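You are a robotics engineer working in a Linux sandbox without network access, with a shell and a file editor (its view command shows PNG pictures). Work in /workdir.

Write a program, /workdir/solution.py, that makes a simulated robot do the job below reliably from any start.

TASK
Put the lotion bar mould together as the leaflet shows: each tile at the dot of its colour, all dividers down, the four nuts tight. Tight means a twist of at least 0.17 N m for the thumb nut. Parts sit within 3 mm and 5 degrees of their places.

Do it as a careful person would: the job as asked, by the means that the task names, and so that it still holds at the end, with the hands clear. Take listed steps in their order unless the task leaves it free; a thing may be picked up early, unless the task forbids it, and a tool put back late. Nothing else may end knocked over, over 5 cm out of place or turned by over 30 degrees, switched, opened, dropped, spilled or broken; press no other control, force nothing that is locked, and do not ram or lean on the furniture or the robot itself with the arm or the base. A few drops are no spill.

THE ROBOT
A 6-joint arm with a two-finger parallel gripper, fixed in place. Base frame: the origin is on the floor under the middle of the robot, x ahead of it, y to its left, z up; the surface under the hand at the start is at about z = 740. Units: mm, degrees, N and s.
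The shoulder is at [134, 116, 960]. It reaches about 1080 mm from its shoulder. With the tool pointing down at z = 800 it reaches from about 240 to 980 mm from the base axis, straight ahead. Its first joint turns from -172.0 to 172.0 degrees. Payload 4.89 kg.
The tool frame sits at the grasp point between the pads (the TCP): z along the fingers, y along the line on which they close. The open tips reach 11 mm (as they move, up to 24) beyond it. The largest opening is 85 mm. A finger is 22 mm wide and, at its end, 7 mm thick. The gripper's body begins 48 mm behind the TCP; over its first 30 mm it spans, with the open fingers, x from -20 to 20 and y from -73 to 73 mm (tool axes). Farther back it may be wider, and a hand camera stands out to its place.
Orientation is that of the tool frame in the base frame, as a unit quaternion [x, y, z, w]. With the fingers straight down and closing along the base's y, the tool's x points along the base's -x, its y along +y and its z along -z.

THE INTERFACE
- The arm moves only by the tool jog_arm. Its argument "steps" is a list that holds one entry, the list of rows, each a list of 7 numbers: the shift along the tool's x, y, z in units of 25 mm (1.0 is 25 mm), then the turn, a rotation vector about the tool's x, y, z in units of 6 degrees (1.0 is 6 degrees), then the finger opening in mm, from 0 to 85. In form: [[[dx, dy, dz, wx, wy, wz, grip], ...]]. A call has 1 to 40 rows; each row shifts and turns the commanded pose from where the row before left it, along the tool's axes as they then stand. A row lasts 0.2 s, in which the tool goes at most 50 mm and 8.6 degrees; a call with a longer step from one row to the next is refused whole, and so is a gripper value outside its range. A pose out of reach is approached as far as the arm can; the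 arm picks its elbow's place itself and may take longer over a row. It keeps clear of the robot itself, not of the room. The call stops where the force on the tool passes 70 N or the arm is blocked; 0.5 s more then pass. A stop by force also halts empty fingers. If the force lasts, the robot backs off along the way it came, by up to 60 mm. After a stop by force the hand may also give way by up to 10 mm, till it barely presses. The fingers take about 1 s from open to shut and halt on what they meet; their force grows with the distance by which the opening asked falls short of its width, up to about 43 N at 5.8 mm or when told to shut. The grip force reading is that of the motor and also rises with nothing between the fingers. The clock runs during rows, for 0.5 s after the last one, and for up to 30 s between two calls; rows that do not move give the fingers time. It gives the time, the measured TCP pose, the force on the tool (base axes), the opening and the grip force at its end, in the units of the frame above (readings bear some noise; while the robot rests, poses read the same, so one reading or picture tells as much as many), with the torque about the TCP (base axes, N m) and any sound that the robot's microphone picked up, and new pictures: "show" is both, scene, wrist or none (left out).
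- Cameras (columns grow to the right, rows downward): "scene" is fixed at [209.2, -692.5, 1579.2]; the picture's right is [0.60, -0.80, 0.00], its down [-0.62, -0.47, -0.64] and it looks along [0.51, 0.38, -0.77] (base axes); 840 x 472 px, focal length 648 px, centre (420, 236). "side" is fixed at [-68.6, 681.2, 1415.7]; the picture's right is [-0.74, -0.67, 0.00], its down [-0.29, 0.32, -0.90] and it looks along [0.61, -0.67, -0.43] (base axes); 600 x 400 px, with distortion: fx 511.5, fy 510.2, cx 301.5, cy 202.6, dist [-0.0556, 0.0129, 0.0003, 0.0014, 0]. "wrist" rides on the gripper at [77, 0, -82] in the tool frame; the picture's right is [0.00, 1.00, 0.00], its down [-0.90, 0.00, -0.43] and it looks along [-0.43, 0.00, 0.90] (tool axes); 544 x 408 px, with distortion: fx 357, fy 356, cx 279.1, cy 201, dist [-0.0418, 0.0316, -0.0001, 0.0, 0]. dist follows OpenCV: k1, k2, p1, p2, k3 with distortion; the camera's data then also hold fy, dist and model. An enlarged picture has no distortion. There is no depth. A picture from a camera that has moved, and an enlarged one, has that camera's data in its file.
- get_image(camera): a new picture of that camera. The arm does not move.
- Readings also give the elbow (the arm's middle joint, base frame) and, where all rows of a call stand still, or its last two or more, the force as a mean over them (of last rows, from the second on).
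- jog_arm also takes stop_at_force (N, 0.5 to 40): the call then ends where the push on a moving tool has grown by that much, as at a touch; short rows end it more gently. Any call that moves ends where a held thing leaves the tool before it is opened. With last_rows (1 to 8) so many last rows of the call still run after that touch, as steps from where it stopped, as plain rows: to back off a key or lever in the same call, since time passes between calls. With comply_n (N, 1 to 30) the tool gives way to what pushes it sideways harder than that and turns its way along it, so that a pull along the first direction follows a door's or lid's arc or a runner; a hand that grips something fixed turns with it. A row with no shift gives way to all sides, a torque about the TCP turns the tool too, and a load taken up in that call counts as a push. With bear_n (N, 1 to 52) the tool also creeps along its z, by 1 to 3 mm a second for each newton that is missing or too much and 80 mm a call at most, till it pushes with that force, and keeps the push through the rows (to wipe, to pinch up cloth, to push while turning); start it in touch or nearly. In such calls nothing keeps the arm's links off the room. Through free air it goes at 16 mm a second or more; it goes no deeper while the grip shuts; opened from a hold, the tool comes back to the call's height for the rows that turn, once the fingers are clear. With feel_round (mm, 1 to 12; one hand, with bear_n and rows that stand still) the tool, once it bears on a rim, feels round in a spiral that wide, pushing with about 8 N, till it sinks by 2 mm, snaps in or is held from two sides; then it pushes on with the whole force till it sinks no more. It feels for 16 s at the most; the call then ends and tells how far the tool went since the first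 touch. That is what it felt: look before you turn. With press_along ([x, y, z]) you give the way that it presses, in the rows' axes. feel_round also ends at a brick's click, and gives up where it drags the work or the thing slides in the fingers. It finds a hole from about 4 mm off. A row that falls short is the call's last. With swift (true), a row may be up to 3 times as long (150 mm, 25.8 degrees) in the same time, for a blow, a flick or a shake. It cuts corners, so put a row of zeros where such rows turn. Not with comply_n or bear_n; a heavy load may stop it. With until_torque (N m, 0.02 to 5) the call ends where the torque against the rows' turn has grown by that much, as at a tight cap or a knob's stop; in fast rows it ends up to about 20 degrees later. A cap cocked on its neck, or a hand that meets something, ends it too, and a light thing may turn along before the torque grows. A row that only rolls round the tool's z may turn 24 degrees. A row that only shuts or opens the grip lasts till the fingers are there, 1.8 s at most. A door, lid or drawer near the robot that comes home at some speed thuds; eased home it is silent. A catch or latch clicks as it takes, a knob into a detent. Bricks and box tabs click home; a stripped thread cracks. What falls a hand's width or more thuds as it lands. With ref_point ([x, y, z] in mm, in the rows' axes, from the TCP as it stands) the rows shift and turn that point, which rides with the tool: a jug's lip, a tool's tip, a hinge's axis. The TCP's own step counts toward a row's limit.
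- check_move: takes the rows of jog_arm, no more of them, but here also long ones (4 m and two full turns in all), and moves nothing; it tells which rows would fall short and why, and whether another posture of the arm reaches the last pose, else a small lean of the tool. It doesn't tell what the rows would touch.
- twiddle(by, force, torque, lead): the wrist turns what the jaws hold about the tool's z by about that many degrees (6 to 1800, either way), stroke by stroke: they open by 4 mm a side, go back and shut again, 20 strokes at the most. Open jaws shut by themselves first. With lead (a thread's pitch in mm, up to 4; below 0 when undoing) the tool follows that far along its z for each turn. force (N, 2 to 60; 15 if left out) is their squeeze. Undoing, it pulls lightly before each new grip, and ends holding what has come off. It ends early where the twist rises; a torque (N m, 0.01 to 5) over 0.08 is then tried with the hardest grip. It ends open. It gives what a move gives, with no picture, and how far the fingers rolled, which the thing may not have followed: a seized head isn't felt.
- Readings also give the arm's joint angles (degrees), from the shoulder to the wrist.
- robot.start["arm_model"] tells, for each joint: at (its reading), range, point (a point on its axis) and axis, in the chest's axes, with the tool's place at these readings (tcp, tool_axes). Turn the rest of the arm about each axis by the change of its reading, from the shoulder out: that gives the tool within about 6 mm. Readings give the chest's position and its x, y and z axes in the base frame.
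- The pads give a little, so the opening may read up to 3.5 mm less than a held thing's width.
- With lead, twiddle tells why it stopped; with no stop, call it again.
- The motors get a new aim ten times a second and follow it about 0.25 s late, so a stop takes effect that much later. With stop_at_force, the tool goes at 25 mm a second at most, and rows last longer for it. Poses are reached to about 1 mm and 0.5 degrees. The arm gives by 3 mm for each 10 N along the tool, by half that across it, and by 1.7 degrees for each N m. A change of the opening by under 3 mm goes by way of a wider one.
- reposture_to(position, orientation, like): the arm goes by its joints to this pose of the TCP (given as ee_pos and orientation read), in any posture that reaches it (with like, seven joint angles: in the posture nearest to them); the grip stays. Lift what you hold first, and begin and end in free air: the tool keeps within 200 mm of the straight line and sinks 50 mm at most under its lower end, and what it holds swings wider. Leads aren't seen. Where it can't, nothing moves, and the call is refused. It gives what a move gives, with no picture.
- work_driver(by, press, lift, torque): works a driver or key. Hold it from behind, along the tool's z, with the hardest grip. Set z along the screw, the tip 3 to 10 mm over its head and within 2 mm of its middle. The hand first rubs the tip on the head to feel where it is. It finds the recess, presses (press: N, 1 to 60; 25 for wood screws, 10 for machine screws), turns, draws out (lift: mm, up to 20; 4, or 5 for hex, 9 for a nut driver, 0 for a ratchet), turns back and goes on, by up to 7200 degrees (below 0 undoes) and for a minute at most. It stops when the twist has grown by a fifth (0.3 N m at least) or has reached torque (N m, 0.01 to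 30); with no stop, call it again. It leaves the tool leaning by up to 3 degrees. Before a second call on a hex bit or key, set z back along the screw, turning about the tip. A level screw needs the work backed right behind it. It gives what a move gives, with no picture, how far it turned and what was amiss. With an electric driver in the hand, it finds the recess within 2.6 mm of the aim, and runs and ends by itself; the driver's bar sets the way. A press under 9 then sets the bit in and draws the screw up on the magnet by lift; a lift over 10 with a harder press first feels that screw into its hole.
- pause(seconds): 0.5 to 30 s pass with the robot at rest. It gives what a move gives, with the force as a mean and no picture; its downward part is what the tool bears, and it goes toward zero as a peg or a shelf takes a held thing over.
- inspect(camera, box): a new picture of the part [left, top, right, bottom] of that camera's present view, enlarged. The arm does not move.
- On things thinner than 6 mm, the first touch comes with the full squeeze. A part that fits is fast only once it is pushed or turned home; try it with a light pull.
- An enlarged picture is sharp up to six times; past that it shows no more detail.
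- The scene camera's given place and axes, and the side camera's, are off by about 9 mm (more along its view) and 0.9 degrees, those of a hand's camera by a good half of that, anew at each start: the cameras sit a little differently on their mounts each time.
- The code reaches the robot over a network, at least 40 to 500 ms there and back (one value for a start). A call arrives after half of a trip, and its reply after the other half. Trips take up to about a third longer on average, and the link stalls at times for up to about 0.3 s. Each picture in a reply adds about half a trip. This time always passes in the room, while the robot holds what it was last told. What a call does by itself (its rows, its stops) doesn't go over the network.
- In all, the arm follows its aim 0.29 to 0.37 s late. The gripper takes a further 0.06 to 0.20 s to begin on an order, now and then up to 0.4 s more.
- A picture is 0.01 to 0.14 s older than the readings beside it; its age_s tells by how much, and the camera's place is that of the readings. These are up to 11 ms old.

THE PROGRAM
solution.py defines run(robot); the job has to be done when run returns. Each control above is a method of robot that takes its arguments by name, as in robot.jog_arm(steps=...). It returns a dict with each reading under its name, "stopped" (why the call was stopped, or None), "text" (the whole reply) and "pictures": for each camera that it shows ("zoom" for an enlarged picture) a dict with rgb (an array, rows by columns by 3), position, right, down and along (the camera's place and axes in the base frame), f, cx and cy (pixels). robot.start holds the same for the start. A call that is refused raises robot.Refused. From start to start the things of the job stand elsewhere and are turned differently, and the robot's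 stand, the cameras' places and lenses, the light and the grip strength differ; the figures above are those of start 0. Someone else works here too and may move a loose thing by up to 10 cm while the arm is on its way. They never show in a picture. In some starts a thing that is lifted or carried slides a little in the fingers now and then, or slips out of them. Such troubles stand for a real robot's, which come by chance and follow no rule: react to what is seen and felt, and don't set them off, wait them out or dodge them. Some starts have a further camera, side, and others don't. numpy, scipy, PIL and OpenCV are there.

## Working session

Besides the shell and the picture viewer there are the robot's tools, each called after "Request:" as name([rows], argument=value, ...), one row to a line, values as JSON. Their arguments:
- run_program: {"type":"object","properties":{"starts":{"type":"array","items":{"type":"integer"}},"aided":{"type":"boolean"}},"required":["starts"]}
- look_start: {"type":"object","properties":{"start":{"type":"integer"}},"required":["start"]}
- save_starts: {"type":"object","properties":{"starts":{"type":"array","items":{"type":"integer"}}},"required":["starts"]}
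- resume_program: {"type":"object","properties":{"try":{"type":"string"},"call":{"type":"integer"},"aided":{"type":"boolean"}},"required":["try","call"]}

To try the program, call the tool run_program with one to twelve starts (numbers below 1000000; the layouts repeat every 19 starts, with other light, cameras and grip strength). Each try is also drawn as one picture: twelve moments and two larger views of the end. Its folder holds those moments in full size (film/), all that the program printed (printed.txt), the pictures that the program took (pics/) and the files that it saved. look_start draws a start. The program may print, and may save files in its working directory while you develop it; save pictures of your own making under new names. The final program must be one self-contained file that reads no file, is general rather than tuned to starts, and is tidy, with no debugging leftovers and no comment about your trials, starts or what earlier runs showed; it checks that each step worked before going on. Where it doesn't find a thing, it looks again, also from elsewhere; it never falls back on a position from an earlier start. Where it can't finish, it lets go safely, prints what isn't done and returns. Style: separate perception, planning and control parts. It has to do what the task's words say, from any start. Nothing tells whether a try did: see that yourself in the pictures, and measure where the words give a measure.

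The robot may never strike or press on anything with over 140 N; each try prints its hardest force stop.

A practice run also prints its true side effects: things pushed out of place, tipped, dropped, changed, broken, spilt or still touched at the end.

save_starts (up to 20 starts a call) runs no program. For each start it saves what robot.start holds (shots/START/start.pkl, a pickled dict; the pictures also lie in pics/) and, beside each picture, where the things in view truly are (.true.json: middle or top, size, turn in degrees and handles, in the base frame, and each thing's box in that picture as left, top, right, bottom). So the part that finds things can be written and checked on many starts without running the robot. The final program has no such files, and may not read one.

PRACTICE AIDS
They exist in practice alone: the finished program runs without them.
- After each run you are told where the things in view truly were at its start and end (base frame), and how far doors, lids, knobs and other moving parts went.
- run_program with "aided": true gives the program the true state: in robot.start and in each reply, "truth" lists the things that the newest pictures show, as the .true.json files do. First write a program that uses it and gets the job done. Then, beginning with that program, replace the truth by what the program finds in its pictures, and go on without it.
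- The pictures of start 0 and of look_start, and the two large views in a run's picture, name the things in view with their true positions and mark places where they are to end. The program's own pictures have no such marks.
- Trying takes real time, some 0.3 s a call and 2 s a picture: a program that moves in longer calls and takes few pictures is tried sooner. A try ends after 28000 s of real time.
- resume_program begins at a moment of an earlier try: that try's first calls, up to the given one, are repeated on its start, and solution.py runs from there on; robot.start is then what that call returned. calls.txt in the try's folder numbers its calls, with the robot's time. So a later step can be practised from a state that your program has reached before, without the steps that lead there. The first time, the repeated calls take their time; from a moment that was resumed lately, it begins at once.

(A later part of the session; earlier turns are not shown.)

```bash
cd /workdir/dev; cat src/f_task.py
```

```text
# ======================================================================================================
# The job
# ======================================================================================================

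class Scout:
    """Takes the hand camera to where it can see, and keeps the scene up to date."""
    SURVEY = [(210, -370, -20, -15), (-90, -370, 0, 15), (-90, 0, 0, 15), (210, 0, 0, -5), (-90, 380, 0, 15), (280, 380, 10, -5)]
    CALIBRATION = [(330, 0, 10, 2.5), (240, 0, 30, 1.8), (300, 75, 15, 1.8), (240, 0, -25, 1.8), (175, 0, 5, 1.2),
                   (300, -75, 15, 1.8), (250, -40, -15, 1.8)]

    def __init__(self, arm, planner):
        self.arm, self.planner = arm, planner
        self.mount, self.white, self.scene = CAMERA, (1, 1, 1), None

    def travel(self, goal, opening=None, hold=None):
        """Go to a pose by a path that is clear."""
        arm = self.arm
        if arm.laden and not hold:
            raise Trouble('the fingers are not empty')
        for legs in itertools.islice(self.planner.routes(arm.tool, goal, opening or arm.width, hold), 4):
            poses = [tool for leg in legs for tool in [*leg, leg[-1]]]
            if arm.can_follow(poses):
                arm.grip = opening or arm.grip
                arm.move(poses, 23.0 if hold else 45.0)
                return
        raise Trouble('no clear path was found')

    def snap(self, zoom=1.0):
        picture = self.arm.picture(zoom)
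        view = View(picture, self.mount, self.white, self.arm.width)
        self.arm.correct(view.tool)
        keep(picture, self) #dbg
        return view

    def view_from(self, tool, zoom=1.0):
        self.travel(tool, 85.0)
        return self.snap(zoom)

    def find_mould(self):
        """The mould's rough pose and its dots' colours."""
        for pitch, radius, bearing in itertools.product((10, -5), (560, 440), (-20, 10, -50, 40)):
            view = self.view_from(turn(Z, bearing) @ shift(radius, 0, 1130) @ downward(-bearing / 2, pitch))
            found = find_mould(view, TABLE_HEIGHT + 8)
            if found:
                self.white = white_of(view, found[0])
                return found
        raise Trouble('the mould base was not found')

    def survey_views(self, mould, aside=0.0):
        views = []
        for x, y, yaw, pitch in self.SURVEY:
            tools = [looking_at(mould[:3, 3] + (x, y, 0), 480, yaw + aside, pitch - less, 0.0) for less in range(0, 30, 3)]
            tool = next((tool for tool in tools if self.planner.free(Room(self.scene), tool, 85)), None)
            if tool is not None:
                views.append(self.view_from(tool))
        return views

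    def explore(self):
        """Find the mould, measure the camera's mount on it, and take stock of the table."""
        mould, colours = self.find_mould()
        views = self.survey_views(mould)
        self.scene = self.planner.scene = Scene(Table(views, mould), mould, colours)
        close = []
        for distance, yaw, pitch, zoom in self.CALIBRATION:
            tool = looking_at(apply(mould, DOTS[2]), distance, heading(mould[:3, 0]) + yaw, pitch, 0.0)
            if self.planner.free(Room(self.scene), tool, 85):
                close.append(self.view_from(tool, zoom))
        self.mount, self.scene.mould, misfit = calibrate(close, mould, colours)
        log('calibrated', len(close), self.scene.mould[:3, 3].round(2), round(heading(self.scene.mould[:3, 0]), 2), round(misfit, 3), colours) #dbg
        if misfit > 0.6:
            raise Trouble('the hand camera could not be calibrated')
        for view in views:
            view.adjust(self.mount, self.white)
        self.scene.table = Table(views, self.scene.mould)
        self.scene.update(views)

    def survey(self, aside):
        """Look over the whole table again, from other directions."""
        self.scene.update(self.survey_views(self.scene.mould, aside))

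    def refind_mould(self):
        scene = self.scene
        scene.move_mould(self.find_mould()[0] @ shift(0, 0, scene.mould[2, 3] - TABLE_HEIGHT - 8))
        views = self.look_at(apply(scene.mould, DOTS[2]), 260)
        for _ in range(2):
            scene.track(views)

    def look_at(self, place, distance, aside=0.0):
        return [self.view_from(tool) for tool in self.planner.stereo(place, distance, aside)]

    def look_at_part(self, kind, place, aside=0.0):
        return self.look_at(place, 210 + kind.shape.radius, aside)

    def locate(self, seat, attempt):
        """A loose part for a seat, measured from close by."""
        for search in range(attempt, attempt + 8):
            aside = (0, 25, -25)[search % 3]
            parts = self.scene.loose(seat.kind, seat.colour)
            if not parts:
                self.survey(aside)
                continue
            parts.sort(key=lambda part: np.linalg.norm(part.place - self.scene.mould[:3, 3]))
            part = parts[attempt // 3 % len(parts)]
            if self.scene.review(self.look_at_part(part.kind, part.place, aside), part):
                return part
        raise Trouble(f'no {seat.colour} {seat.kind.name} was found')

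    def check(self, seat, part, aside=0.0):
        """Whether a part is seen to sit in its seat."""
        scene, kind = self.scene, seat.kind
        views = self.look_at_part(kind, apply(scene.mould, seat.frame[:3, 3]), aside)
        part.seated, part.frame = True, scene.mould @ seat.frame
        scene.track(views)
        due = scene.mould @ seat.frame
        frame, confirmed = fit_edges(views, kind.shape, part.colour, due, [2, 2, 3, 2, 2, 2], scene.screens_near(due, part))
        length, degrees = difference(due, frame)
        log('  check', seat.name, (inverse(scene.mould) @ frame - seat.frame)[:3, 3].round(2), rotation_vector(frame @ inverse(due)).round(2), round(confirmed, 2)) #dbg
        part.frame, part.seated = frame, confirmed > 0.35 and length < 2.7 and degrees < 4 and frame[2, 3] - due[2, 3] < 2
        return part.seated


class Assembler:
    """Takes the parts to their seats, one after the other."""
    ATTEMPTS = 7
    TORQUE = 0.25
    THREAD = 6.4        # how far above its seat a nut meets the thread

    def __init__(self, robot):
        self.arm = Arm(robot)
        self.planner = Planner(Kinematics(robot.start))
        self.scout = Scout(self.arm, self.planner)
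        self.seats, self.hold, self.mould_lost = [], None, False

    @property
    def scene(self):
        return self.scout.scene

    def assemble(self):
        self.scout.explore()
        self.seats = leaflet_steps(self.scene.colours)
        for seat in self.seats:
            self.fill(seat)

    def fill(self, seat):
        for attempt in range(self.ATTEMPTS):
            log('==', seat.name, attempt) #dbg
            try:
                if self.mould_lost:
                    self.scout.refind_mould()
                    self.mould_lost = False
                self.clear_mould(seat)
                part = self.fetch(seat, attempt)
                self.insert(seat)
                if seat.kind is NUT:
                    self.tighten(seat)
                self.let_go()
                if self.scout.check(seat, part) or self.scout.check(seat, part, 30):
                    seat.part = part
                    return
                raise Trouble('it does not sit right')
            except SETBACKS as setback:
                print(f'{seat.name}: {setback}')
                log('!!', setback if isinstance(setback, Trouble) else traceback.format_exc()) #dbg
                with contextlib.suppress(*SETBACKS):
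                    self.recover()
        raise Trouble(f'the {seat.name} could not be fitted')

    def goal_of(self, seat):
        """Where a part is to be let go. A divider follows the grooves as the walls stand."""
        frame = self.scene.mould @ seat.frame
        if seat.kind is DIVIDER:
            walls = [other.part.frame for other in self.seats if other.kind is WALL]
            far, near = (min(apply(wall, [(x, 5, 0) for x in GROOVES]), key=lambda groove: np.linalg.norm(groove - frame[:3, 3]))
                         for wall in walls)
            frame = shift(*(far + near)[:2] / 2, frame[2, 3]) @ turn(Z, heading(far - near))
        return shift(0, 0, self.THREAD * (seat.kind is NUT)) @ frame

    def clear_mould(self, seat):
        """Take away loose parts of other sorts that lie on the mould."""
        for part in self.scene.loose():
            if (part.kind, part.colour) != (seat.kind, seat.colour) and self.scene.on_plate(part.place):
                self.put_aside(part)

    def put_aside(self, part):
        if part in self.scene.parts and self.scene.review(self.scout.look_at_part(part.kind, part.place), part):
            transfer = next(self.planner.removals(part), None)
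            if transfer:
                self.pick(transfer)
                self.set_down(transfer.goal)

    def fetch(self, seat, attempt):
        """Bring a part over a seat, held so that it can be fitted. It is set down and taken anew on the way if need be."""
        for _ in range(5):
            part, goal = self.scout.locate(seat, attempt), self.goal_of(seat)
            transfer = next(self.planner.transfers(part, [goal]), None)
            if transfer:
                self.pick(transfer)
                self.carry(transfer.goal, seat.kind.entry + 12)
                return part
            tilt, turns, _ = part.kind.rest_of(part.frame)
            transfer = next(self.planner.detours(part, goal, 2 if tilt > 20 else turns), None)
            if not transfer:
                for other in self.planner.neighbours(part)[:1]:
                    self.put_aside(other)
                raise Trouble('there is no way to take hold of it')
            self.pick(transfer)
            self.set_down(transfer.goal)
        raise Trouble('it could not be turned upright')

    def pick(self, transfer):
        arm, hold, part = self.arm, transfer.hold, transfer.hold.part
        back = shift(0, 0, -self.planner.APPROACH)
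        log('  pick', part.place.round(1), 'w', hold.width, transfer.opening, inverse(hold.frame)[:3, 3].round(1), 'lean', round(angle(hold.tool_for(part.frame)[:3, 2], -Z)), 'to', transfer.goal[:3, 3].round()) #dbg
        self.scout.travel(hold.tool_for(part.frame) @ back, transfer.opening)
        frame, confirmed = fit_edges([self.scout.snap()], part.kind.shape, part.colour, part.frame,
                                     [1.5, 1.5, 0.2, 0.1, 0.1, 2], self.scene.screens_near(part.frame, part))
        log('  before', (frame - part.frame)[:3, 3].round(2), rotation_vector(frame @ inverse(part.frame)).round(2), round(confirmed, 2)) #dbg
        if confirmed < 0.3 or np.linalg.norm(frame[:3, 3] - part.place) > 3:
            raise Trouble('it is no longer where it was seen')
        part.frame = frame if part.kind is not NUT else pose(part.frame[:3, :3], frame[:3, 3])
        tool = hold.tool_for(part.frame)
        arm.aim = between(arm.aim, arm.tool, 0.5)
        if arm.touch(tool @ shift(0, 0, -35), 8, 5.0) or arm.touch(tool, 8, 4.0):
            raise Trouble('the fingers met something on the way to it')
        arm.set_grip(0.0)
        if not -4 < arm.width - hold.width < 2 or arm.width < 2.5:
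            raise Trouble('the fingers did not shut on it as planned')
        error = apply(inverse(arm.tool), tool[:3, 3])
        hold.frame = shift(error[0], 0, error[2]) @ hold.frame
        self.hold = hold
        if arm.touch(shift(0, 0, 16) @ arm.aim, 30, 5.0):
            raise Trouble('it does not come free')

    def still_held(self):
        return self.arm.laden and self.arm.width > self.hold.width - 5

    def carry(self, goal, height):
        """Bring the held part to some height over a pose."""
        self.scout.travel(shift(0, 0, height) @ self.hold.tool_for(goal), hold=self.hold)
        if not self.still_held():
            raise Trouble('it slipped out of the fingers')

    def measure_hold(self):
        """Take a picture and see in it how the part sits in the fingers."""
        hold, view = self.hold, self.scout.snap()
        frame, confirmed = fit_in_hand(view, hold.part, hold.frame)
        if confirmed < 0.3:
            raise Trouble('it was not made out in the fingers')
        hold.frame = frame
        hold.part.frame = view.tool @ frame
        return view

    def aim_at(self, seat):
        """The tool pose that puts the held part in its seat, by one picture of the part and the mould."""
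        scene, hold = self.scene, self.hold
        view = self.measure_hold()
        if not scene.track([view]):
            self.mould_lost = True
            raise Trouble('the mould is no longer where it was')
        for wall in [other.part for other in self.seats if other.kind is WALL and seat.kind is DIVIDER]:
            frame, confirmed = fit_edges([view], WALL.shape, wall.colour, wall.frame, [0.5, 0.5, 0.01, 0.01, 0.01, 0.2],
                                         scene.screens_near(wall.frame, wall), (1.0, 0.6, 0.4, 0.3))
            log('  wall', (frame - wall.frame)[:3, 3].round(2), rotation_vector(frame @ inverse(wall.frame)).round(2), round(confirmed, 2)) #dbg
            wall.frame = frame if confirmed > 0.4 else wall.frame
        tool = hold.tool_for(seat.kind.nearest(self.goal_of(seat), hold.part.frame))
        if not self.planner.opening_for(Room(scene, hold.part), hold, tool, (6, 3)):
            raise Trouble('it has shifted too far in the fingers')
        return tool

    def insert(self, seat):
        """Lower the held part into its seat, feeling for the way in where it catches."""
        arm, entry = self.arm, seat.kind.entry
        for _ in range(3):
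            tool = self.aim_at(seat)
            arm.settle(shift(0, 0, entry + 3) @ tool)
            for remedy in ({'feel_round': 3}, {'comply_n': 2}, None):
                arm.touch(shift(0, 0, tool[2, 3] - arm.aim[2, 3] - 5) @ arm.aim, 6, 2.0)
                left = arm.tool[2, 3] - tool[2, 3]
                log('  left', round(left, 2), (arm.tool - tool)[:2, 3].round(2)) #dbg
                if left < 2.0 and self.still_held():
                    return
                if remedy:
                    arm.bear(8, 2, **remedy)
                    if arm.tool[2, 3] - tool[2, 3] < 2.0 and self.still_held():
                        return
            arm.touch(shift(0, 0, entry + 12 - left) @ arm.aim, 30, 5.0)
            if not self.still_held():
                raise Trouble('it slipped out of the fingers')
        raise Trouble('it does not go in')

    def tighten(self, seat):
        """Spin the nut down its stud until the twist rises."""
        arm, nut = self.arm, self.hold.part
        stud = apply(self.scene.mould, seat.frame[:3, 3])
        tips = stud[2] + 4.5 + tip_reach(self.hold.width)
        if angle(arm.tool[:3, 2], -Z) > 3:
            self.let_go()
            above = shift(*stud[:2], tips + 35) @ downward(heading(stud))
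            self.scout.travel(above, 40.0)
            arm.settle(above)
            if arm.touch(shift(0, 0, -31) @ above, 8, 4.0):
                raise Trouble('the fingers met something on the way to it')
        self.hold, nut.frame = None, self.goal_of(seat)
        for _ in range(6):
            if arm.twiddle(1800, self.TORQUE):
                return
            if 'nothing' in arm.reply['text']:
                raise Trouble('the nut came off its stud')
            arm.move([pose((swing(arm.tool[:3, 2], -Z) @ arm.tool)[:3, :3], (*stud[:2], tips + 1.5))])
        raise Trouble('the nut does not get tight')

    def set_down(self, goal):
        arm, hold = self.arm, self.hold
        self.carry(goal, 20)
        self.measure_hold()
        tool = hold.tool_for(goal)
        arm.settle(shift(0, 0, 8) @ tool)
        arm.touch(shift(0, 0, -8) @ tool, 3, 1.0)
        self.let_go()

    def let_go(self):
        """Open the fingers a little and draw them back."""
        arm, hold = self.arm, self.hold
        opening = min(arm.width + 8, 85.0)
        if hold:
            hold.part.frame = arm.tool @ hold.frame
            opening = self.planner.opening_for(Room(self.scene, hold.part), hold, shift(0, 0, 2) @ arm.tool, (6, 3)) or opening
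        if arm.laden:
            arm.set_grip(opening)
        self.hold = None
        arm.touch(arm.aim @ shift(0, 0, -self.planner.APPROACH), 20, 5.0)

    def recover(self):
        """Get the hand empty and clear after a step that went wrong."""
        arm, hold, scene = self.arm, self.hold, self.scene
        if not hold:
            self.let_go()
            return
        with contextlib.suppress(*SETBACKS, StopIteration):
            if self.still_held():
                self.set_down(next(self.planner.set_downs(hold)))
                return
        if arm.laden:
            with contextlib.suppress(*SETBACKS, StopIteration):
                place = next(self.planner.clearings(hold.part, Z))[0][:3, 3]
                self.scout.travel(pose(arm.tool[:3, :3], (*place[:2], max(arm.tool[2, 3], 860))), hold=hold)
            arm.touch(shift(0, 0, TABLE_HEIGHT - arm.aim[2, 3]) @ arm.aim, 3, 2.5)
        self.hold, place = None, arm.tool[:3, 3] * [1, 1, 0] + TABLE_HEIGHT * Z
        scene.parts.remove(hold.part)
        self.let_go()
        scene.update(self.scout.look_at(place, 380))

    def withdraw(self):
        """Leave the hand empty and well clear of the mould."""
        if self.arm.laden:
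            self.recover()
        if self.scene:
            self.scout.travel(turn(Z, heading(self.scene.mould[:3, 3])) @ shift(480, 0, 1050) @ downward(0), 85.0)


def run(robot):
    assembler = Assembler(robot)
    try:
        assembler.assemble()
    except SETBACKS as setback:
        print(f'Stopped: {setback}.')
    with contextlib.suppress(*SETBACKS):
        assembler.withdraw()
    undone = [seat.name for seat in assembler.seats if not seat.part] if assembler.seats else ['all parts']
    print(f'Not fitted: {", ".join(undone)}.' if undone else 'The mould is assembled.')
```

```bash
cd /workdir/dev; cat src/a_geometry.py src/b_models.py src/e_control.py
```

```text
"""Assemble the lotion bar mould in the leaflet's order: tiles, walls, dividers, nuts.

Units are mm, degrees and N. A pose is a 4 x 4 matrix, in the robot's base frame unless named otherwise.
"""
import contextlib
import functools
import itertools
from dataclasses import dataclass

import cv2
import numpy as np
from scipy import ndimage
from scipy.optimize import least_squares
from scipy.spatial import ConvexHull, QhullError
from scipy.spatial.transform import Rotation

# ======================================================================================================
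# Geometry
# ======================================================================================================

X, Y, Z = np.eye(3)


class Trouble(Exception):
    """A step did not work out."""


SETBACKS = (Trouble, ValueError, cv2.error, QhullError)


def pose(rotation=None, position=(0, 0, 0)):
    matrix = np.eye(4)
    if rotation is not None:
        matrix[:3, :3] = rotation
    matrix[:3, 3] = position
    return matrix


def shift(x, y, z):
    return pose(position=(x, y, z))


def turn(axis, degrees):
    return pose(cv2.Rodrigues(np.radians(degrees) * np.asarray(axis, float))[0])


def twist(vector):
    """The pose of a shift (mm) followed by a rotation vector (degrees)."""
    return pose(cv2.Rodrigues(np.radians(vector[3:6]))[0], vector[:3])


def inverse(matrix):
    return pose(matrix[:3, :3].T, -matrix[:3, :3].T @ matrix[:3, 3])


def apply(matrix, points):
    return np.asarray(points, float) @ matrix[:3, :3].T + matrix[:3, 3]


def unit(vector):
    vector = np.asarray(vector, float)
    return vector / np.maximum(np.linalg.norm(vector, axis=-1, keepdims=True), 1e-12)


def rotation_vector(matrix):
    return Rotation.from_matrix(matrix[:3, :3]).as_rotvec(degrees=True)


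def difference(first, second):
    """Distance and angle between two poses."""
    step = inverse(first) @ second
    return np.linalg.norm(step[:3, 3]), np.linalg.norm(rotation_vector(step))


def between(first, second, share):
    rotation = first[:3, :3] @ turn(rotation_vector(inverse(first) @ second), share)[:3, :3]
    return pose(rotation, first[:3, 3] + share * (second[:3, 3] - first[:3, 3]))


def angle(first, second):
    return np.degrees(np.arccos(np.clip(unit(first) @ unit(second), -1, 1)))


def wrap(degrees):
    return (degrees + 180) % 360 - 180


def heading(vector):
    return np.degrees(np.arctan2(vector[1], vector[0]))


def swing(source, goal):
    """The least rotation that takes one direction to another."""
    axis = np.cross(source, goal)
    if np.linalg.norm(axis) < 1e-6:
        axis = np.cross(source, np.eye(3)[np.argmin(np.abs(source))])
    return turn(unit(axis), angle(source, goal))


def downward(yaw, pitch=0.0):
    """Tool orientation: fingers down, camera toward the robot at yaw 0; positive pitch draws the tips back."""
    return turn(Z, yaw) @ turn(Y, 180 + pitch)


# ======================================================================================================
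# Models: the hand, the mould and its parts
# ======================================================================================================

class Solid:
    """A convex piece of a body."""

    def __init__(self, corners):
        self.corners = np.asarray(corners, float)
        hull = ConvexHull(self.corners)
        self.planes = np.unique(hull.equations.round(5), axis=0)
        self.edges = []
        for face, (vertices, neighbours) in enumerate(zip(hull.simplices, hull.neighbors)):
            for opposite, other in enumerate(neighbours):
                normals = hull.equations[[face, other], :3]
                if face < other and normals[0] @ normals[1] < 0.9995:
                    self.edges.append((*self.corners[np.delete(vertices, opposite)], normals))

    def distance(self, points):
        """Signed distance of points from the surface, somewhat short off edges and corners."""
        return (points @ self.planes[:, :3].T + self.planes[:, 3]).max(-1)

    def hides(self, points, eye, margin):
        """Whether the solid, grown by the margin, lies between each point and the eye."""
        near = points @ self.planes[:, :3].T + self.planes[:, 3] - margin
        far = self.planes[:, :3] @ eye + self.planes[:, 3] - margin
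        crossing = near / np.where(near == far, 1e-9, near - far)
        enter = np.where(near > 0, np.where(far > 0, 2, crossing), 0).max(1)
        leave = np.where((near <= 0) & (far > 0), crossing, 1).min(1)
        return enter < leave


def box(xs, ys, zs):
    return Solid(list(itertools.product(xs, ys, zs)))


def lathe(profile, sides=24, at=(0, 0)):
    """A round solid from (radius, height) pairs."""
    angles = np.linspace(0, 2 * np.pi, sides, endpoint=False)
    return Solid([(at[0] + r * np.cos(a), at[1] + r * np.sin(a), z) for r, z in profile for a in angles])


class Shape:
    """A body made of convex solids, with points along its edges."""

    def __init__(self, solids, spacing=2.5):
        self.solids = solids
        self.corners = np.vstack([solid.corners for solid in solids])
        self.radius = np.linalg.norm(self.corners, axis=1).max()
        self.hull = Solid(self.corners)
        points, tangents, normals = [], [], []
        for solid in solids:
            for start, end, pair in solid.edges:
                length = np.linalg.norm(end - start)
                if length < 1.4:
                    continue
                count = max(int(round(length / (spacing if length > 8 else 1.6))), 1)
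                shares = (np.arange(count) + 1) / (count + 1)
                along = start + shares[:, None] * (end - start)
                for other in solids:
                    along = along if other is solid else along[other.distance(along) > 0.01]
                points += list(along)
                tangents += [(end - start) / length] * len(along)
                normals += [pair] * len(along)
        self.points, self.tangents, self.normals = np.array(points), np.array(tangents), np.array(normals)
        self.sharp = np.einsum('ni,ni->n', self.normals[:, 0], self.normals[:, 1]) < 0.8

    def bottom(self, frame):
        return apply(frame, self.corners)[:, 2].min()

    def top(self, frame):
        return apply(frame, self.corners)[:, 2].max()


def rest_on(shape, rotation, x, y, level):
    """The pose in which a shape, turned as given, stands on a level."""
    return shift(x, y, level - shape.bottom(rotation)) @ rotation


@dataclass(eq=False)
class Grip:
    """Two faces to hold a part by: the axis across them, their distance, and points that they cover."""
    axis: np.ndarray
    width: float
    faces: np.ndarray
    ample: int


def grip(axis, width, first, second, ample):
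    """A grip along the x, y or z axis (0, 1, 2), on faces that span two ranges of the other axes."""
    grid = np.array(list(itertools.product(*(np.arange(low, high + 0.1, 1.0) for low, high in (first, second)))))
    return Grip(np.eye(3)[axis], width, np.insert(grid, axis, 0, axis=1), ample)


@dataclass(eq=False)
class Kind:
    """A sort of part. It is upright with its z axis up, and it is fitted by its first grip, along y."""
    name: str
    shape: Shape
    symmetries: list
    rests: list         # the directions that can point up, each with the quarter turns from there to upright
    grips: list
    entry: float        # how far above its seat it first meets the mould

    def rest_of(self, frame):
        """The nearest way of resting: its tilt from there, its quarter turns from upright, its up direction."""
        return min(((angle(frame[:3, :3] @ symmetry[:3, :3] @ up, Z), turns, symmetry[:3, :3] @ up)
                    for up, turns in self.rests for symmetry in self.symmetries), key=lambda rest: rest[0])

    def nearest(self, frame, reference):
        """Of the poses that look like this one, the one turned least from the reference."""
        return max((frame @ symmetry for symmetry in self.symmetries),
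                   key=lambda twin: np.sum(twin[:3, :3] * reference[:3, :3]))

    def orientations(self):
        """For each way of resting, the distinct ways of being turned about the vertical."""
        groups = []
        for up, _ in self.rests:
            fold = sum(np.allclose(symmetry[:3, :3] @ up, up) for symmetry in self.symmetries)
            groups.append([turn(Z, yaw) @ swing(up, Z) for yaw in np.arange(0, 360 / fold, 10 if fold < 3 else 360)])
        return groups


TABLE_HEIGHT = 740.0
MAT_THICKNESS = 9.0
CAMERA = pose(Rotation.from_matrix(np.array([[0, 1, 0], [-0.9032, 0, -0.4293], [-0.4293, 0, 0.9032]]).T).as_matrix(),
              (77, 0, -82))
HAND = [box((-20, 20), (-45, 45), (-95, -48)), lathe([(40, -300), (40, -78)], 8),
        box((30, 97), (-15, 15), (-118, -76)), box((-55, -30), (-22, 22), (-120, -79))]
LINK = lathe([(50, -0.5), (50, 0.5)], 8)
TABLE_TOP = box((-3000, 3000), (-3000, 3000), (0, TABLE_HEIGHT))

# The mould's frame lies in the middle of the plate's top, with x across the plate, away from the dots.
PLATE = box((-68, 68), (-125, 125), (-8, 0))
PITCH = 37.0
DOT_RADIUS = 6.5
DOTS = np.array([[-59.0, PITCH * k, 0] for k in range(-2, 3)])
DOT = lathe([(DOT_RADIUS + 1, -0.1), (DOT_RADIUS + 1, 0)], 12)
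HUES = {'yellow': 47, 'green': 115, 'blue': 216, 'purple': 270, 'pink': 343}
STUDS = [(-39.0, -109.0), (39.0, -109.0), (39.0, 109.0), (-39.0, 109.0)]
FITTINGS = ([lathe([(3, 0), (3, 44)], 8, stud) for stud in STUDS]
            + [box((-14.5, 14.5), (y - 4, y + 4), (0, 4.5)) for y in DOTS[:, 1]])
GROOVES = PITCH * (np.arange(6) - 2.5)
WALL_OFFSET = 38.0
RACK = [box(xs, ys, (-23.2, -12)) for xs in ((-28, -10), (10, 28)) for ys in ((-12, -2.8), (2.8, 12))]


def wall_shape():
    teeth = np.concatenate([[-120], np.add.outer(GROOVES, [-3.1, 3.1]).ravel(), [120]]).reshape(-1, 2)
    height = (-16.25, 16.25)
    return Shape([box((-120, 120), (-10, 5.1), height)] + [box(xs, (5.1, 10), height) for xs in teeth], spacing=5)


def divider_shape():
    outline = [(32.35, -23.2), (32.35, 9.2), (18, 23.2)]
    return Shape([Solid([(side * x, y, z) for x, z in outline for side in (-1, 1) for y in (-2.4, 2.4)])])


def nut_shape():
    return Shape([lathe([(7.5, -12.7), (7.5, 0.9)]), lathe([(12.5, 0.9), (12.5, 11.6), (11.6, 12.7)])])


SAME = [pose()]
TILE = Kind('tile', Shape([box((-15.3, 15.3), (-27, 27), (-5.2, 5.2))]), SAME + [turn(Z, 180)],
            [(Z, 0), (X, 1), (Y, 1), (-Z, 2)],
            [grip(1, 54.0, (-15, 15), (-5, 5), 170), grip(0, 30.6, (-15, 15), (-5, 5), 170)], 5.0)
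WALL = Kind('wall', wall_shape(), SAME + [turn(Y, 180)], [(Z, 0), (X, 1), (Y, 2), (-Y, 2)],
            [grip(1, 20.0, (-90, 90), (-16, 16), 350), grip(2, 32.5, (-90, 90), (-10, 10), 300)], 44.0)
DIVIDER = Kind('divider', divider_shape(), SAME + [turn(Z, 180)], [(Z, 0), (X, 1), (Y, 1), (-Z, 2)],
               [grip(1, 5.0, (-18, 18), (-23, 23), 370), grip(0, 64.7, (-2, 2), (-23, 9), 60)], 32.5)
NUT = Kind('nut', nut_shape(), [turn(Z, yaw) for yaw in range(0, 360, 15)], [(Z, 0), (X, 1), (-Z, 2)],
           [grip(1, 25.0, (-4, 4), (1, 11), 80)], 11.5)
COLOURS = {colour: [TILE] for colour in HUES} | {'yellow': [TILE, NUT], 'brown': [WALL], 'white': [DIVIDER]}


@dataclass(eq=False)
class Part:
    kind: Kind
    colour: str
    frame: np.ndarray
    seated: bool = False

    @property
    def place(self):
        return self.frame[:3, 3]


def tip_reach(opening):
    """How far the finger tips stand out beyond the TCP."""
    link = 57.15
    return 24 - link + np.sqrt(link ** 2 - (opening / 2 - 6.2) ** 2)


@functools.lru_cache(maxsize=None)
def finger_solids(opening):
    """Pad, finger back and links of both fingers, in the tool frame."""
    tip, half, solids = tip_reach(opening), opening / 2, []
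    for side in (-1, 1):
        links = [(half + 1, tip - 38), (half + 14, tip - 33), (half + 31, tip - 42), (half + 33, tip - 52),
                 (max(half + 28, 62), -72), (44, -95), (6, -76)]
        solids += [box((-11, 11), (side * half, side * (half + 7)), (tip - 38, tip)),
                   box((-11, 11), (side * (half + 7), side * (half + 13.5)), (tip - 38, tip - 6)),
                   Solid([(x, side * y, z) for x in (-19, 19) for y, z in links])]
    return solids




# ======================================================================================================
# Control
# ======================================================================================================

class Arm:
    """Moves the tool and the fingers, and keeps track of where they are."""

    def __init__(self, robot):
        self.robot, self.reply = robot, robot.start
        self.bias = np.zeros(3)         # from the tool's reading to its place by the hand camera's data
        self.aim, self.grip = self.tool, 85.0

    @property
    def tool(self):
        return pose(Rotation.from_quat(self.reply['orientation']).as_matrix(), self.reply['ee_pos'] + self.bias)

    @property
    def width(self):
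        return self.reply['gripper_width']

    @property
    def laden(self):
        """Whether the fingers are shut on something."""
        return self.grip == 0 and self.width > 2.5

    def call(self, name, **arguments):
        try:
            return getattr(self.robot, name)(**arguments)
        except self.robot.Refused as refusal:
            raise Trouble(f'{name} was refused: {refusal}') from refusal

    def rows(self, poses):
        steps = [inverse(first) @ second for first, second in itertools.pairwise([self.aim, *poses])]
        return [[*map(float, step[:3, 3] / 25), *map(float, rotation_vector(step) / 6), float(self.grip)] for step in steps]

    def jog(self, poses, step=45.0, **options):
        """Go through some poses in steps of at most a given length. Returns why that ended early, or None."""
        path = []
        for first, second in itertools.pairwise([self.aim, *poses]):
            length, degrees = difference(first, second)
            count = int(max(length / step, degrees / 8.3)) + 1
            path += [between(first, second, share) for share in np.arange(1, count + 1) / count]
        for begin in range(0, len(path), 40):
            chunk = path[begin:begin + 40]
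            self.reply = self.call('jog_arm', steps=[self.rows(chunk)], **options)
            stopped = self.reply['stopped'] or ('out of reach' if 'short by' in self.reply['text'] else None)
            log('    jog', len(chunk), chunk[-1][:3, 3].round(1), 'err', (self.tool - chunk[-1])[:3, 3].round(1), round(difference(self.tool, chunk[-1])[1], 1), 'F', self.reply['wrist_force'], 'w', self.width, 't', self.reply['time_s'], options or '', (stopped or '')[:110], [line[:200] for line in self.reply['text'].split('\n') if 'sound' in line or 'short' in line or 'went' in line] or '') #dbg
            if stopped and 'as far along' in stopped and 'bear_n' not in options:
                way = unit(chunk[-1][:3, 3] - self.aim[:3, 3])
                self.aim = shift(*way * (way @ (self.tool - self.aim)[:3, 3])) @ self.aim
                return stopped
            if stopped or 'bear_n' in options:
                self.aim = self.tool
                return stopped
            self.aim = between(chunk[-1], self.tool, 0.2)
        return None

    def move(self, poses, step=45.0):
        """Go through some poses in free air and come to rest."""
        stopped = self.jog([*poses, poses[-1]], step)
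        if stopped:
            raise Trouble(f'a move ended early: {stopped}')

    def can_follow(self, poses):
        stride = max(len(poses) // 30, 1) + 1
        reply = self.call('check_move', steps=[self.rows(poses[::-stride][::-1])])
        if 'would fall short' in reply: log('    check', reply['text'][:200]) #dbg
        return 'would fall short' not in reply

    def touch(self, goal, force, step):
        """Go straight toward a pose until something is felt. Returns whether something was."""
        stopped = self.jog([goal], step, stop_at_force=force)
        if stopped and 'force' not in stopped:
            raise Trouble(f'a move ended early: {stopped}')
        return bool(stopped)

    def settle(self, goal):
        """Come to a pose closely. The joints stick a little, so only part of each error is corrected."""
        for _ in range(3):
            self.move([shift(0, 0, 3) @ goal, goal], 5.0)
            error = self.tool[:2, 3] - goal[:2, 3]
            self.aim = between(self.aim, self.tool, 0.4)
            if np.linalg.norm(error) < 0.7:
                break

    def bear(self, force, seconds, **options):
        """Push straight down with a given force."""
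        down = [float(value) for value in -self.tool[2, :3]]
        self.jog([self.aim] * int(5 * seconds), bear_n=force, press_along=down, **options)

    def set_grip(self, opening):
        self.grip = opening
        self.jog([self.aim] * 2)

    def twiddle(self, degrees, torque):
        """Turn what is between the fingers. Returns whether the twist rose to the torque."""
        self.reply = self.call('twiddle', by=degrees, force=15, torque=torque, lead=float(np.sign(degrees)))
        self.aim, self.grip = self.tool, self.width
        log('    twiddle', self.tool[:3, 3].round(1), 'w', self.width, 't', self.reply['time_s'], self.reply['text'].split('\n')[12:]) #dbg
        return 'rose to the torque' in (self.reply['stopped'] or '')

    def picture(self, zoom=1.0):
        """A picture of the middle of the hand camera's view."""
        middle = np.array([272, 204])
        frame = [*map(float, middle - middle / zoom), *map(float, middle + middle / zoom)]
        return self.call('inspect', camera='wrist', box=frame)['pictures']['zoom']

    def correct(self, tool):
        """Take over the tool's place from a picture's data."""
        change = tool[:3, 3] - self.tool[:3, 3]
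        self.bias, self.aim = self.bias + change, shift(*change) @ self.aim
```

```bash
cd /workdir/dev; cat src/d_planning.py
```

```text
# ======================================================================================================
# Planning
# ======================================================================================================

@dataclass(eq=False)
class Seat:
    """Where a part belongs, in the mould's frame, and the part that has been put there."""
    name: str
    kind: Kind
    colour: str
    frame: np.ndarray
    part: Part = None


def leaflet_steps(colours):
    """The seats in the leaflet's order, given the colours of the dots."""
    tiles = [Seat(f'{colour} tile', TILE, colour, shift(0, dot[1], 5.2) @ turn(Z, 90)) for colour, dot in zip(colours, DOTS)]
    walls = [Seat(f'{name} wall', WALL, 'brown', shift(side * WALL_OFFSET, 0, 16.25) @ turn(Z, side * 90))
             for name, side in (('far', 1), ('near', -1))]
    dividers = [Seat(f'divider {number + 1}', DIVIDER, 'white', shift(0, y, 23.2)) for number, y in enumerate(GROOVES)]
    nuts = [Seat(f'nut {number + 1}', NUT, 'yellow', shift(*stud, 45.2)) for number, stud in enumerate(STUDS)]
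    return tiles + walls + dividers + nuts


class Kinematics:
    """The arm's joint angles and links for given tool poses, in the posture that it starts in."""
    LOW = np.array([-150, -85, 14, -55, 32, -163])
    HIGH = np.array([150, 100, 155, 260, 148, 163])

    def __init__(self, start):
        model = start['arm_model']
        points = np.add(model['point'], start['chest position'])
        tcp, across, along = np.add(model['tcp'], start['chest position']), unit(model['axis'][1]), unit(model['axis'][6])
        self.base, self.hand = points[0] * [1, 1, 0], (tcp - points[5]) @ along
        centre = tcp - self.hand * along
        plane = np.array([points[1], points[3], points[4], centre]) - self.base
        self.offset, plane = plane[3] @ across, plane @ np.array([np.cross(across, Z), Z]).T
        self.shoulder = plane[0]
        self.upper, self.fore, self.link = np.linalg.norm(np.diff(plane, axis=0), axis=1)

    def solve(self, tools):
        """The joint angles, and the places of the elbow and of the three wrist joints."""
        along = tools[..., :3, 2]
        centre = tools[..., :3, 3] - self.hand * along
        x, y = np.moveaxis(centre - self.base, -1, 0)[:2]
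        swivel = np.arctan2(y, x) - np.arcsin(np.minimum(self.offset / np.hypot(x, y), 1))
        ahead = np.stack([np.cos(swivel), np.sin(swivel), 0 * swivel], -1)
        across = np.cross(Z, ahead)
        out = unit(np.cross(along, across))
        corner = centre - self.link * out
        reach, rise = np.sum((corner - self.base) * ahead, -1) - self.shoulder[0], corner[..., 2] - self.shoulder[1]
        cosine = (reach ** 2 + rise ** 2 - self.upper ** 2 - self.fore ** 2) / (2 * self.upper * self.fore)
        bend = np.arccos(np.clip(cosine, -1, 1))
        lift = np.arctan2(reach, rise) - np.arctan2(self.fore * np.sin(bend), self.upper + self.fore * np.cos(bend))
        pitch = lift + bend + np.arctan2(out[..., 2], np.sum(out * ahead, -1))
        roll = np.arctan2(np.sum(out * tools[..., :3, 1], -1), -np.sum(out * tools[..., :3, 0], -1))
        joints = np.degrees(np.stack([swivel, lift, bend, pitch, np.arccos(np.sum(along * across, -1)), roll], -1))
        elbow = (self.base + ahead * (self.shoulder[0] + self.upper * np.sin(lift))[..., None]
                 + Z * (self.shoulder[1] + self.upper * np.cos(lift))[..., None])
        return joints, (elbow, corner - self.offset * across, corner, centre)

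    def strain(self, tools, joints=slice(6)):
        """How near the joints are to their limits: 0 well within them, above 1 beyond them."""
        angles = self.solve(tools)[0]
        return (1 - np.minimum(angles - self.LOW, self.HIGH - angles) / 30)[..., joints].max(-1).clip(0)

    def interpolate(self, start, goal):
        """Poses along the straight line between two, on which the last joint keeps within its range."""
        rolls = self.solve(np.array([start, goal]))[0][:, 5]
        tilt = rotation_vector(swing(start[:3, 2], goal[:3, 2]))
        count = int(max(difference(start, goal)[0] / 43, np.linalg.norm(tilt) / 5, abs(rolls[1] - rolls[0]) / 14)) + 1
        poses = []
        for share in np.arange(1, count) / count:
            tool = pose((turn(tilt, share) @ start)[:3, :3], between(start, goal, share)[:3, 3])
            poses.append(tool @ turn(Z, np.interp(share, (0, 1), rolls) - self.solve(tool)[0][5]))
        return poses + [goal]


class Piece:
    """A solid at its place, maybe swept along a line, and the distance that it has to keep from others."""

    def __init__(self, solid, frame=pose(), margin=0.0, sweep=None):
        self.corners, self.directions = apply(frame, solid.corners), frame[:3, :3].T
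        if sweep is not None:
            self.corners = np.vstack([self.corners, self.corners + sweep])
            self.directions = np.vstack([self.directions, sweep])
        self.normals, self.margin = solid.planes[:, :3] @ frame[:3, :3].T, margin
        self.bounds = np.array([self.corners.min(0) - margin, self.corners.max(0) + margin])

    def gap(self, other):
        """The widest slab that parts two pieces, less their margins."""
        directions = np.vstack([self.directions, other.directions])
        first, second = (directions[index] for index in np.triu_indices(len(directions), 1))
        crossed = first[:, [1, 2, 0]] * second[:, [2, 0, 1]] - first[:, [2, 0, 1]] * second[:, [1, 2, 0]]
        axes = unit(np.vstack([self.normals, other.normals, crossed[np.abs(crossed).max(1) > 1e-6]])).T
        own, theirs = self.corners @ axes, other.corners @ axes
        return np.maximum(own.min(0) - theirs.max(0), theirs.min(0) - own.max(0)).max() - self.margin - other.margin


class Room:
    """The obstacles that the scene holds, but for one part."""

    def __init__(self, scene=None, part=None, pieces=(), berth=10.0):
        self.pieces = [*pieces]
        if scene:
            table = scene.table
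            self.pieces += [Piece(solid) for solid in [TABLE_TOP, *table.mats]]
            self.pieces += [Piece(solid, margin=berth) for solid in table.leaflets + table.fences]
            self.pieces += [Piece(solid, scene.mould) for solid in [PLATE, *FITTINGS]]
            self.pieces += [Piece(solid, rack) for rack in scene.racks for solid in RACK]
            self.pieces += [Piece(other.kind.shape.hull, other.frame) for other in scene.parts if other is not part]
        self.bounds = np.array([piece.bounds for piece in self.pieces]).reshape(-1, 2, 3)

    def admits(self, pieces):
        for piece in pieces:
            near = np.all((self.bounds[:, 0] < piece.bounds[1]) & (self.bounds[:, 1] > piece.bounds[0]), 1)
            if any(piece.gap(self.pieces[index]) < 0 for index in np.nonzero(near)[0]):
                return False
        return True


@dataclass(eq=False)
class Hold:
    """A part in the fingers: its pose in the tool's frame, and its width between the pads."""
    part: Part
    frame: np.ndarray
    width: float

    def tool_for(self, frame):
        return frame @ inverse(self.frame)


@dataclass
class Transfer:
    """How to take a part, and where it is to go."""
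    hold: Hold
    opening: float
    goal: np.ndarray


@functools.lru_cache(maxsize=None)
def grasps(kind):
    """Every way to hold a kind of part: the tool's pose in the part's frame, the width, and what speaks against it."""
    found = []
    for number, each in enumerate(kind.grips):
        for side, roll in itertools.product((1, -1), range(0, 360, 15)):
            rotation = swing(Y, side * each.axis) @ turn(Y, roll)
            across, along = (each.faces @ rotation[:3, [0, 2]]).T
            for offset in np.array([0, 3, -3, 6, -6, 10, -10, 16, -16, 24, -24, 35, -35, 50, -50]):
                depths = np.sort(along[np.abs(across - offset) <= 11])
                for tip in depths[0] + np.arange(3, 29, 1.0) if len(depths) else []:
                    share = np.searchsorted(depths, tip + 0.01) / each.ample
                    if share > 0.4:
                        cost = 1 - min(share, 1) + 0.003 * (tip - depths[0]) + 0.006 * abs(offset) + 0.1 * number
                        found.append((rotation @ shift(offset, 0, tip - tip_reach(each.width)), each.width, cost))
                    if share > 1.25:
                        break
    return tuple(np.array(column) for column in zip(*found))


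class Planner:
    """Finds poses and paths that the arm can take without touching anything."""
    APPROACH = 50.0
    LIFT = 80.0
    STEEPEST = 56.0

    def __init__(self, kinematics, scene=None):
        self.kinematics, self.scene = kinematics, scene

    def body(self, tool, opening, sweep=None, spare=0.0):
        """The pieces of the hand and of the arm behind it."""
        pieces = [Piece(solid, tool, spare + (4 if index % 3 == 2 else 1.4), sweep)
                  for index, solid in enumerate(finger_solids(round(opening)))]
        pieces += [Piece(solid, tool, spare + 5, sweep) for solid in HAND]
        for start, end in itertools.pairwise(self.kinematics.solve(tool)[1]):
            stretch = np.diag([1, 1, np.linalg.norm(end - start) + 100, 1])
            pieces.append(Piece(LINK, shift(*(start + end) / 2) @ swing(Z, end - start) @ stretch, spare + 12, sweep))
        return pieces

    def free(self, room, tool, opening, sweep=None, spare=0.0):
        ends = np.array([tool, tool if sweep is None else shift(*sweep) @ tool])
        return self.kinematics.strain(ends).max() <= 1 and room.admits(self.body(tool, opening, sweep, spare))

    def raised(self, tool, height):
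        """A pose brought up to a height, or as near to that as the arm reaches."""
        tools = np.array([shift(0, 0, lift) @ tool for lift in np.linspace(0, max(height - tool[2, 3], 0), 12)])
        return tools[max(np.nonzero(self.kinematics.strain(tools, slice(5)) <= 1.1)[0], default=-1)]

    def routes(self, start, goal, opening, hold=None):
        """Paths that go up, across as low as is safe, and down. Each is a list of legs, which are lists of poses."""
        room = Room(self.scene, hold and hold.part, berth=0.0)

        def passable(tool, sweep=None, spare=8.0):
            load = [Piece(hold.part.kind.shape.hull, tool @ hold.frame, spare + 1, sweep)] if hold else []
            return self.kinematics.strain(tool, slice(5)) <= 1.1 and room.admits(self.body(tool, opening, sweep, spare) + load)

        lowest, middle = min(start[2, 3], goal[2, 3]), (start[:3, 3] + goal[:3, 3]) * [0.5, 0.5, 0]
        hubs = [unit(middle) * radius for radius in (620, 480)]
        choices = [[]] + [[pose(start[:3, :3], hub), pose(goal[:3, :3], hub)] for hub in hubs]
        choices += [[shift(*hub) @ downward(heading(hub))] for hub in hubs]
        for height, vias in sorted(itertools.product(lowest + np.cumsum(np.arange(0, 90, 8)), choices),
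                                   key=lambda choice: choice[0] + 40 * bool(choice[1])):
            stops = [self.raised(stop, height) for stop in (start, *vias, goal)]
            if not passable(stops[0]) or not passable(stops[-1]) or not passable(goal, stops[-1][:3, 3] - goal[:3, 3], 0.0):
                continue
            legs = [self.kinematics.interpolate(*pair) for pair in itertools.pairwise(stops)]
            if all(passable(tool, (before - tool)[:3, 3]) for before, tool in itertools.pairwise(sum(legs, stops[:1]))):
                yield [stops[:1], *legs, [goal]]

    def viewpoints(self, place, distance, yaw=0.0):
        """Tool poses from which the hand camera sees a place well, the steepest views first."""
        room, bearing = Room(self.scene), heading(place)
        for pitch, aside in sorted(itertools.product((15, 0, -15, -30), (0, 40, -40, 80, -80)),
                                   key=lambda view: abs(view[1]) / 3 - view[0]):
            tool = looking_at(place, distance, bearing + yaw + aside, pitch)
            if self.free(room, tool, 85, spare=15):
                yield tool

    def stereo(self, place, distance, yaw=0.0):
        """Two tool poses that see a place from different sides."""
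        tools = list(self.viewpoints(place, distance, yaw))
        if not tools:
            raise Trouble('there is no room to look at a part')
        sights = [apply(tool, CAMERA[:3, 3]) - place for tool in tools]
        merits = [min(angle(sight, sights[0]), 36) - 0.3 * number for number, sight in enumerate(sights)]
        return [tools[int(np.argmax(merits))], tools[0]]

    def handy(self, tools, widths, floor):
        """The cost of each tool pose, infinite where it is too steep, too low, too cramped or out of reach."""
        lean = np.degrees(np.arccos(np.clip(-tools[:, 2, 2], -1, 1)))
        tips = tools[:, 2, 3] + tools[:, 2, 2] * tip_reach(widths)
        lowest = tips - 11 * np.abs(tools[:, 2, 0]) - (widths / 2 + 7) * np.abs(tools[:, 2, 1])
        costs = np.full(len(tools), np.inf)
        fair = (lean < self.STEEPEST) & (np.abs(tools[:, 2, 1]) < 0.55) & (lowest > floor + 1.6)
        joints, links = self.kinematics.solve(tools[fair])
        links = np.array([*links, tools[fair, :3, 3] - 100 * tools[fair, :3, 2]])
        room = np.min([solid.distance(links).min(0) for solid in self.scene.table.leaflets + self.scene.table.fences], 0)
        strain = np.maximum(self.kinematics.strain(tools[fair]), self.kinematics.strain(shift(0, 0, self.LIFT) @ tools[fair]))
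        costs[fair] = np.where((strain > 1) | (room < 60), np.inf, 0.1 * strain ** 2 + lean[fair] / 200
                               + np.abs(joints[:, 5]) / 9000 + 0.2 * ramp(room, 110, 60))
        return costs

    def opening_for(self, room, hold, tool, gaps):
        """The widest of some openings with which the fingers can come to a part or leave it; None if none does."""
        back = -self.APPROACH * tool[:3, 2]
        if self.free(room, tool, hold.width, self.LIFT * Z):
            for opening in np.minimum(hold.width + 2 * np.array(gaps), 85):
                if self.free(room, tool, opening, back):
                    return opening
        return None

    def transfers(self, part, goals, tries=2500):
        """Ways to take a part and bring it to one of some poses, the best first."""
        kind, room = part.kind, Room(self.scene, part)
        frames, widths, costs = grasps(kind)
        twins = kind.symmetries if kind is NUT else SAME
        goals = [goal @ twin for goal in goals for twin in kind.symmetries[::6 if kind is NUT else 1]]
        picks = costs + [self.handy(part.frame @ twin @ frames, widths, kind.shape.bottom(part.frame)) for twin in twins]
        fair = np.nonzero(picks.min(0) < np.inf)[0]
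        places = [self.handy(goal @ frames[fair], widths[fair], kind.shape.bottom(goal)) for goal in goals]
        totals = picks[:, None, fair] + np.array(places)
        openings, order = {}, np.argsort(totals, None)[:np.isfinite(totals).sum()]
        for twin, goal, index in zip(*np.unravel_index(order[:40 * tries], totals.shape)):
            if len(openings) > tries:
                return
            if not openings.get((twin, index), True):
                continue
            hold = Hold(part, inverse(twins[twin] @ frames[fair[index]]), widths[fair[index]])
            if (twin, index) not in openings:
                fits = Room(pieces=[Piece(kind.shape.hull, hold.frame)]).admits(Piece(solid, margin=3) for solid in HAND)
                openings[twin, index] = fits and self.opening_for(room, hold, hold.tool_for(part.frame), (9, 6, 3.5))
            frame = goals[goal] @ inverse(twins[twin])
            if not openings[twin, index]:
                continue
            if self.opening_for(room, hold, hold.tool_for(frame), (6, 3)):
                yield Transfer(hold, openings[twin, index], frame)
            else:
                tries -= 1

    def clearings(self, part, up):
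        """For some places on the bare table, the handiest first, the poses in which a part has room all round."""
        table, shape = self.scene.table, part.kind.shape
        room = Room(pieces=Room(self.scene, part).pieces[1:])
        places, used = table.cells[::10, ::10].reshape(-1, 3), []
        places = places[table.outline.distance(places) < -90]
        handiest = unit(self.scene.mould[:3, 3] * [1, 1, 0]) * 520
        for place in places[np.argsort(np.linalg.norm(places - handiest, axis=1))]:
            if any(np.linalg.norm(place - other) < 90 for other in used):
                continue
            goals = [rest_on(shape, turn(Z, yaw) @ swing(up, Z), *place) for yaw in range(0, 360, 30)]
            goals = [goal for goal in goals if room.admits([Piece(shape.hull, goal, 65)])
                     and table.outline.distance(apply(goal, shape.corners)).max() < -50]
            if goals:
                used.append(place)
                yield goals

    def set_downs(self, hold):
        """Poses on the bare table in which a part can be let go as it is held."""
        kind, room = hold.part.kind, Room(self.scene, hold.part)
        for up, _ in kind.rests:
            for goals in itertools.islice(self.clearings(hold.part, up), 3):
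                goals = [goal @ twin for goal in goals for twin in kind.symmetries]
                tools = np.array([hold.tool_for(goal) for goal in goals])
                costs = self.handy(tools, np.full(len(tools), hold.width), TABLE_HEIGHT)
                yield from (goals[index] for index in np.argsort(costs)[:np.isfinite(costs).sum()]
                            if self.opening_for(room, hold, tools[index], (6, 3)))

    def removals(self, part):
        """Ways to take a part to the bare table, lying as it does."""
        for goals in itertools.islice(self.clearings(part, part.kind.rest_of(part.frame)[2]), 3):
            yield from self.transfers(part, goals)

    def neighbours(self, part):
        """The loose parts that may be in the way of taking one, the nearest first."""
        piece = Piece(part.kind.shape.hull, part.frame)
        gaps = {other: piece.gap(Piece(other.kind.shape.hull, other.frame)) for other in self.scene.loose() if other is not part}
        return sorted((other for other in gaps if gaps[other] < 28), key=gaps.get)

    def detours(self, part, seat, most):
        """Ways to set a part down, at most so many quarter turns from upright, from where it can be taken further."""
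        for up, turns in part.kind.rests:
            for goals in itertools.islice(self.clearings(part, up), 4 if turns <= most else 0):
                found = list(itertools.islice(self.transfers(part, goals), 4))
                if not found:
                    break
                yield from (transfer for transfer in found if self.leads_on(part, transfer.goal, seat, turns))

    def leads_on(self, part, frame, seat, turns):
        """Whether a part could be brought nearer to its seat from some pose."""
        before, part.frame = part.frame, frame
        try:
            return any(self.detours(part, seat, turns - 1) if turns > 1 else self.transfers(part, [seat]))
        finally:
            part.frame = before


def looking_at(place, distance, yaw, pitch, above=0.1):
    """The tool pose that shows a place to the hand camera, a little above the picture's middle and the fingers."""
    tool = downward(yaw, pitch)
    camera = tool @ CAMERA
    return shift(*place - camera[:3, 3] - distance * unit(camera[:3, 2] - above * camera[:3, 1])) @ tool
```

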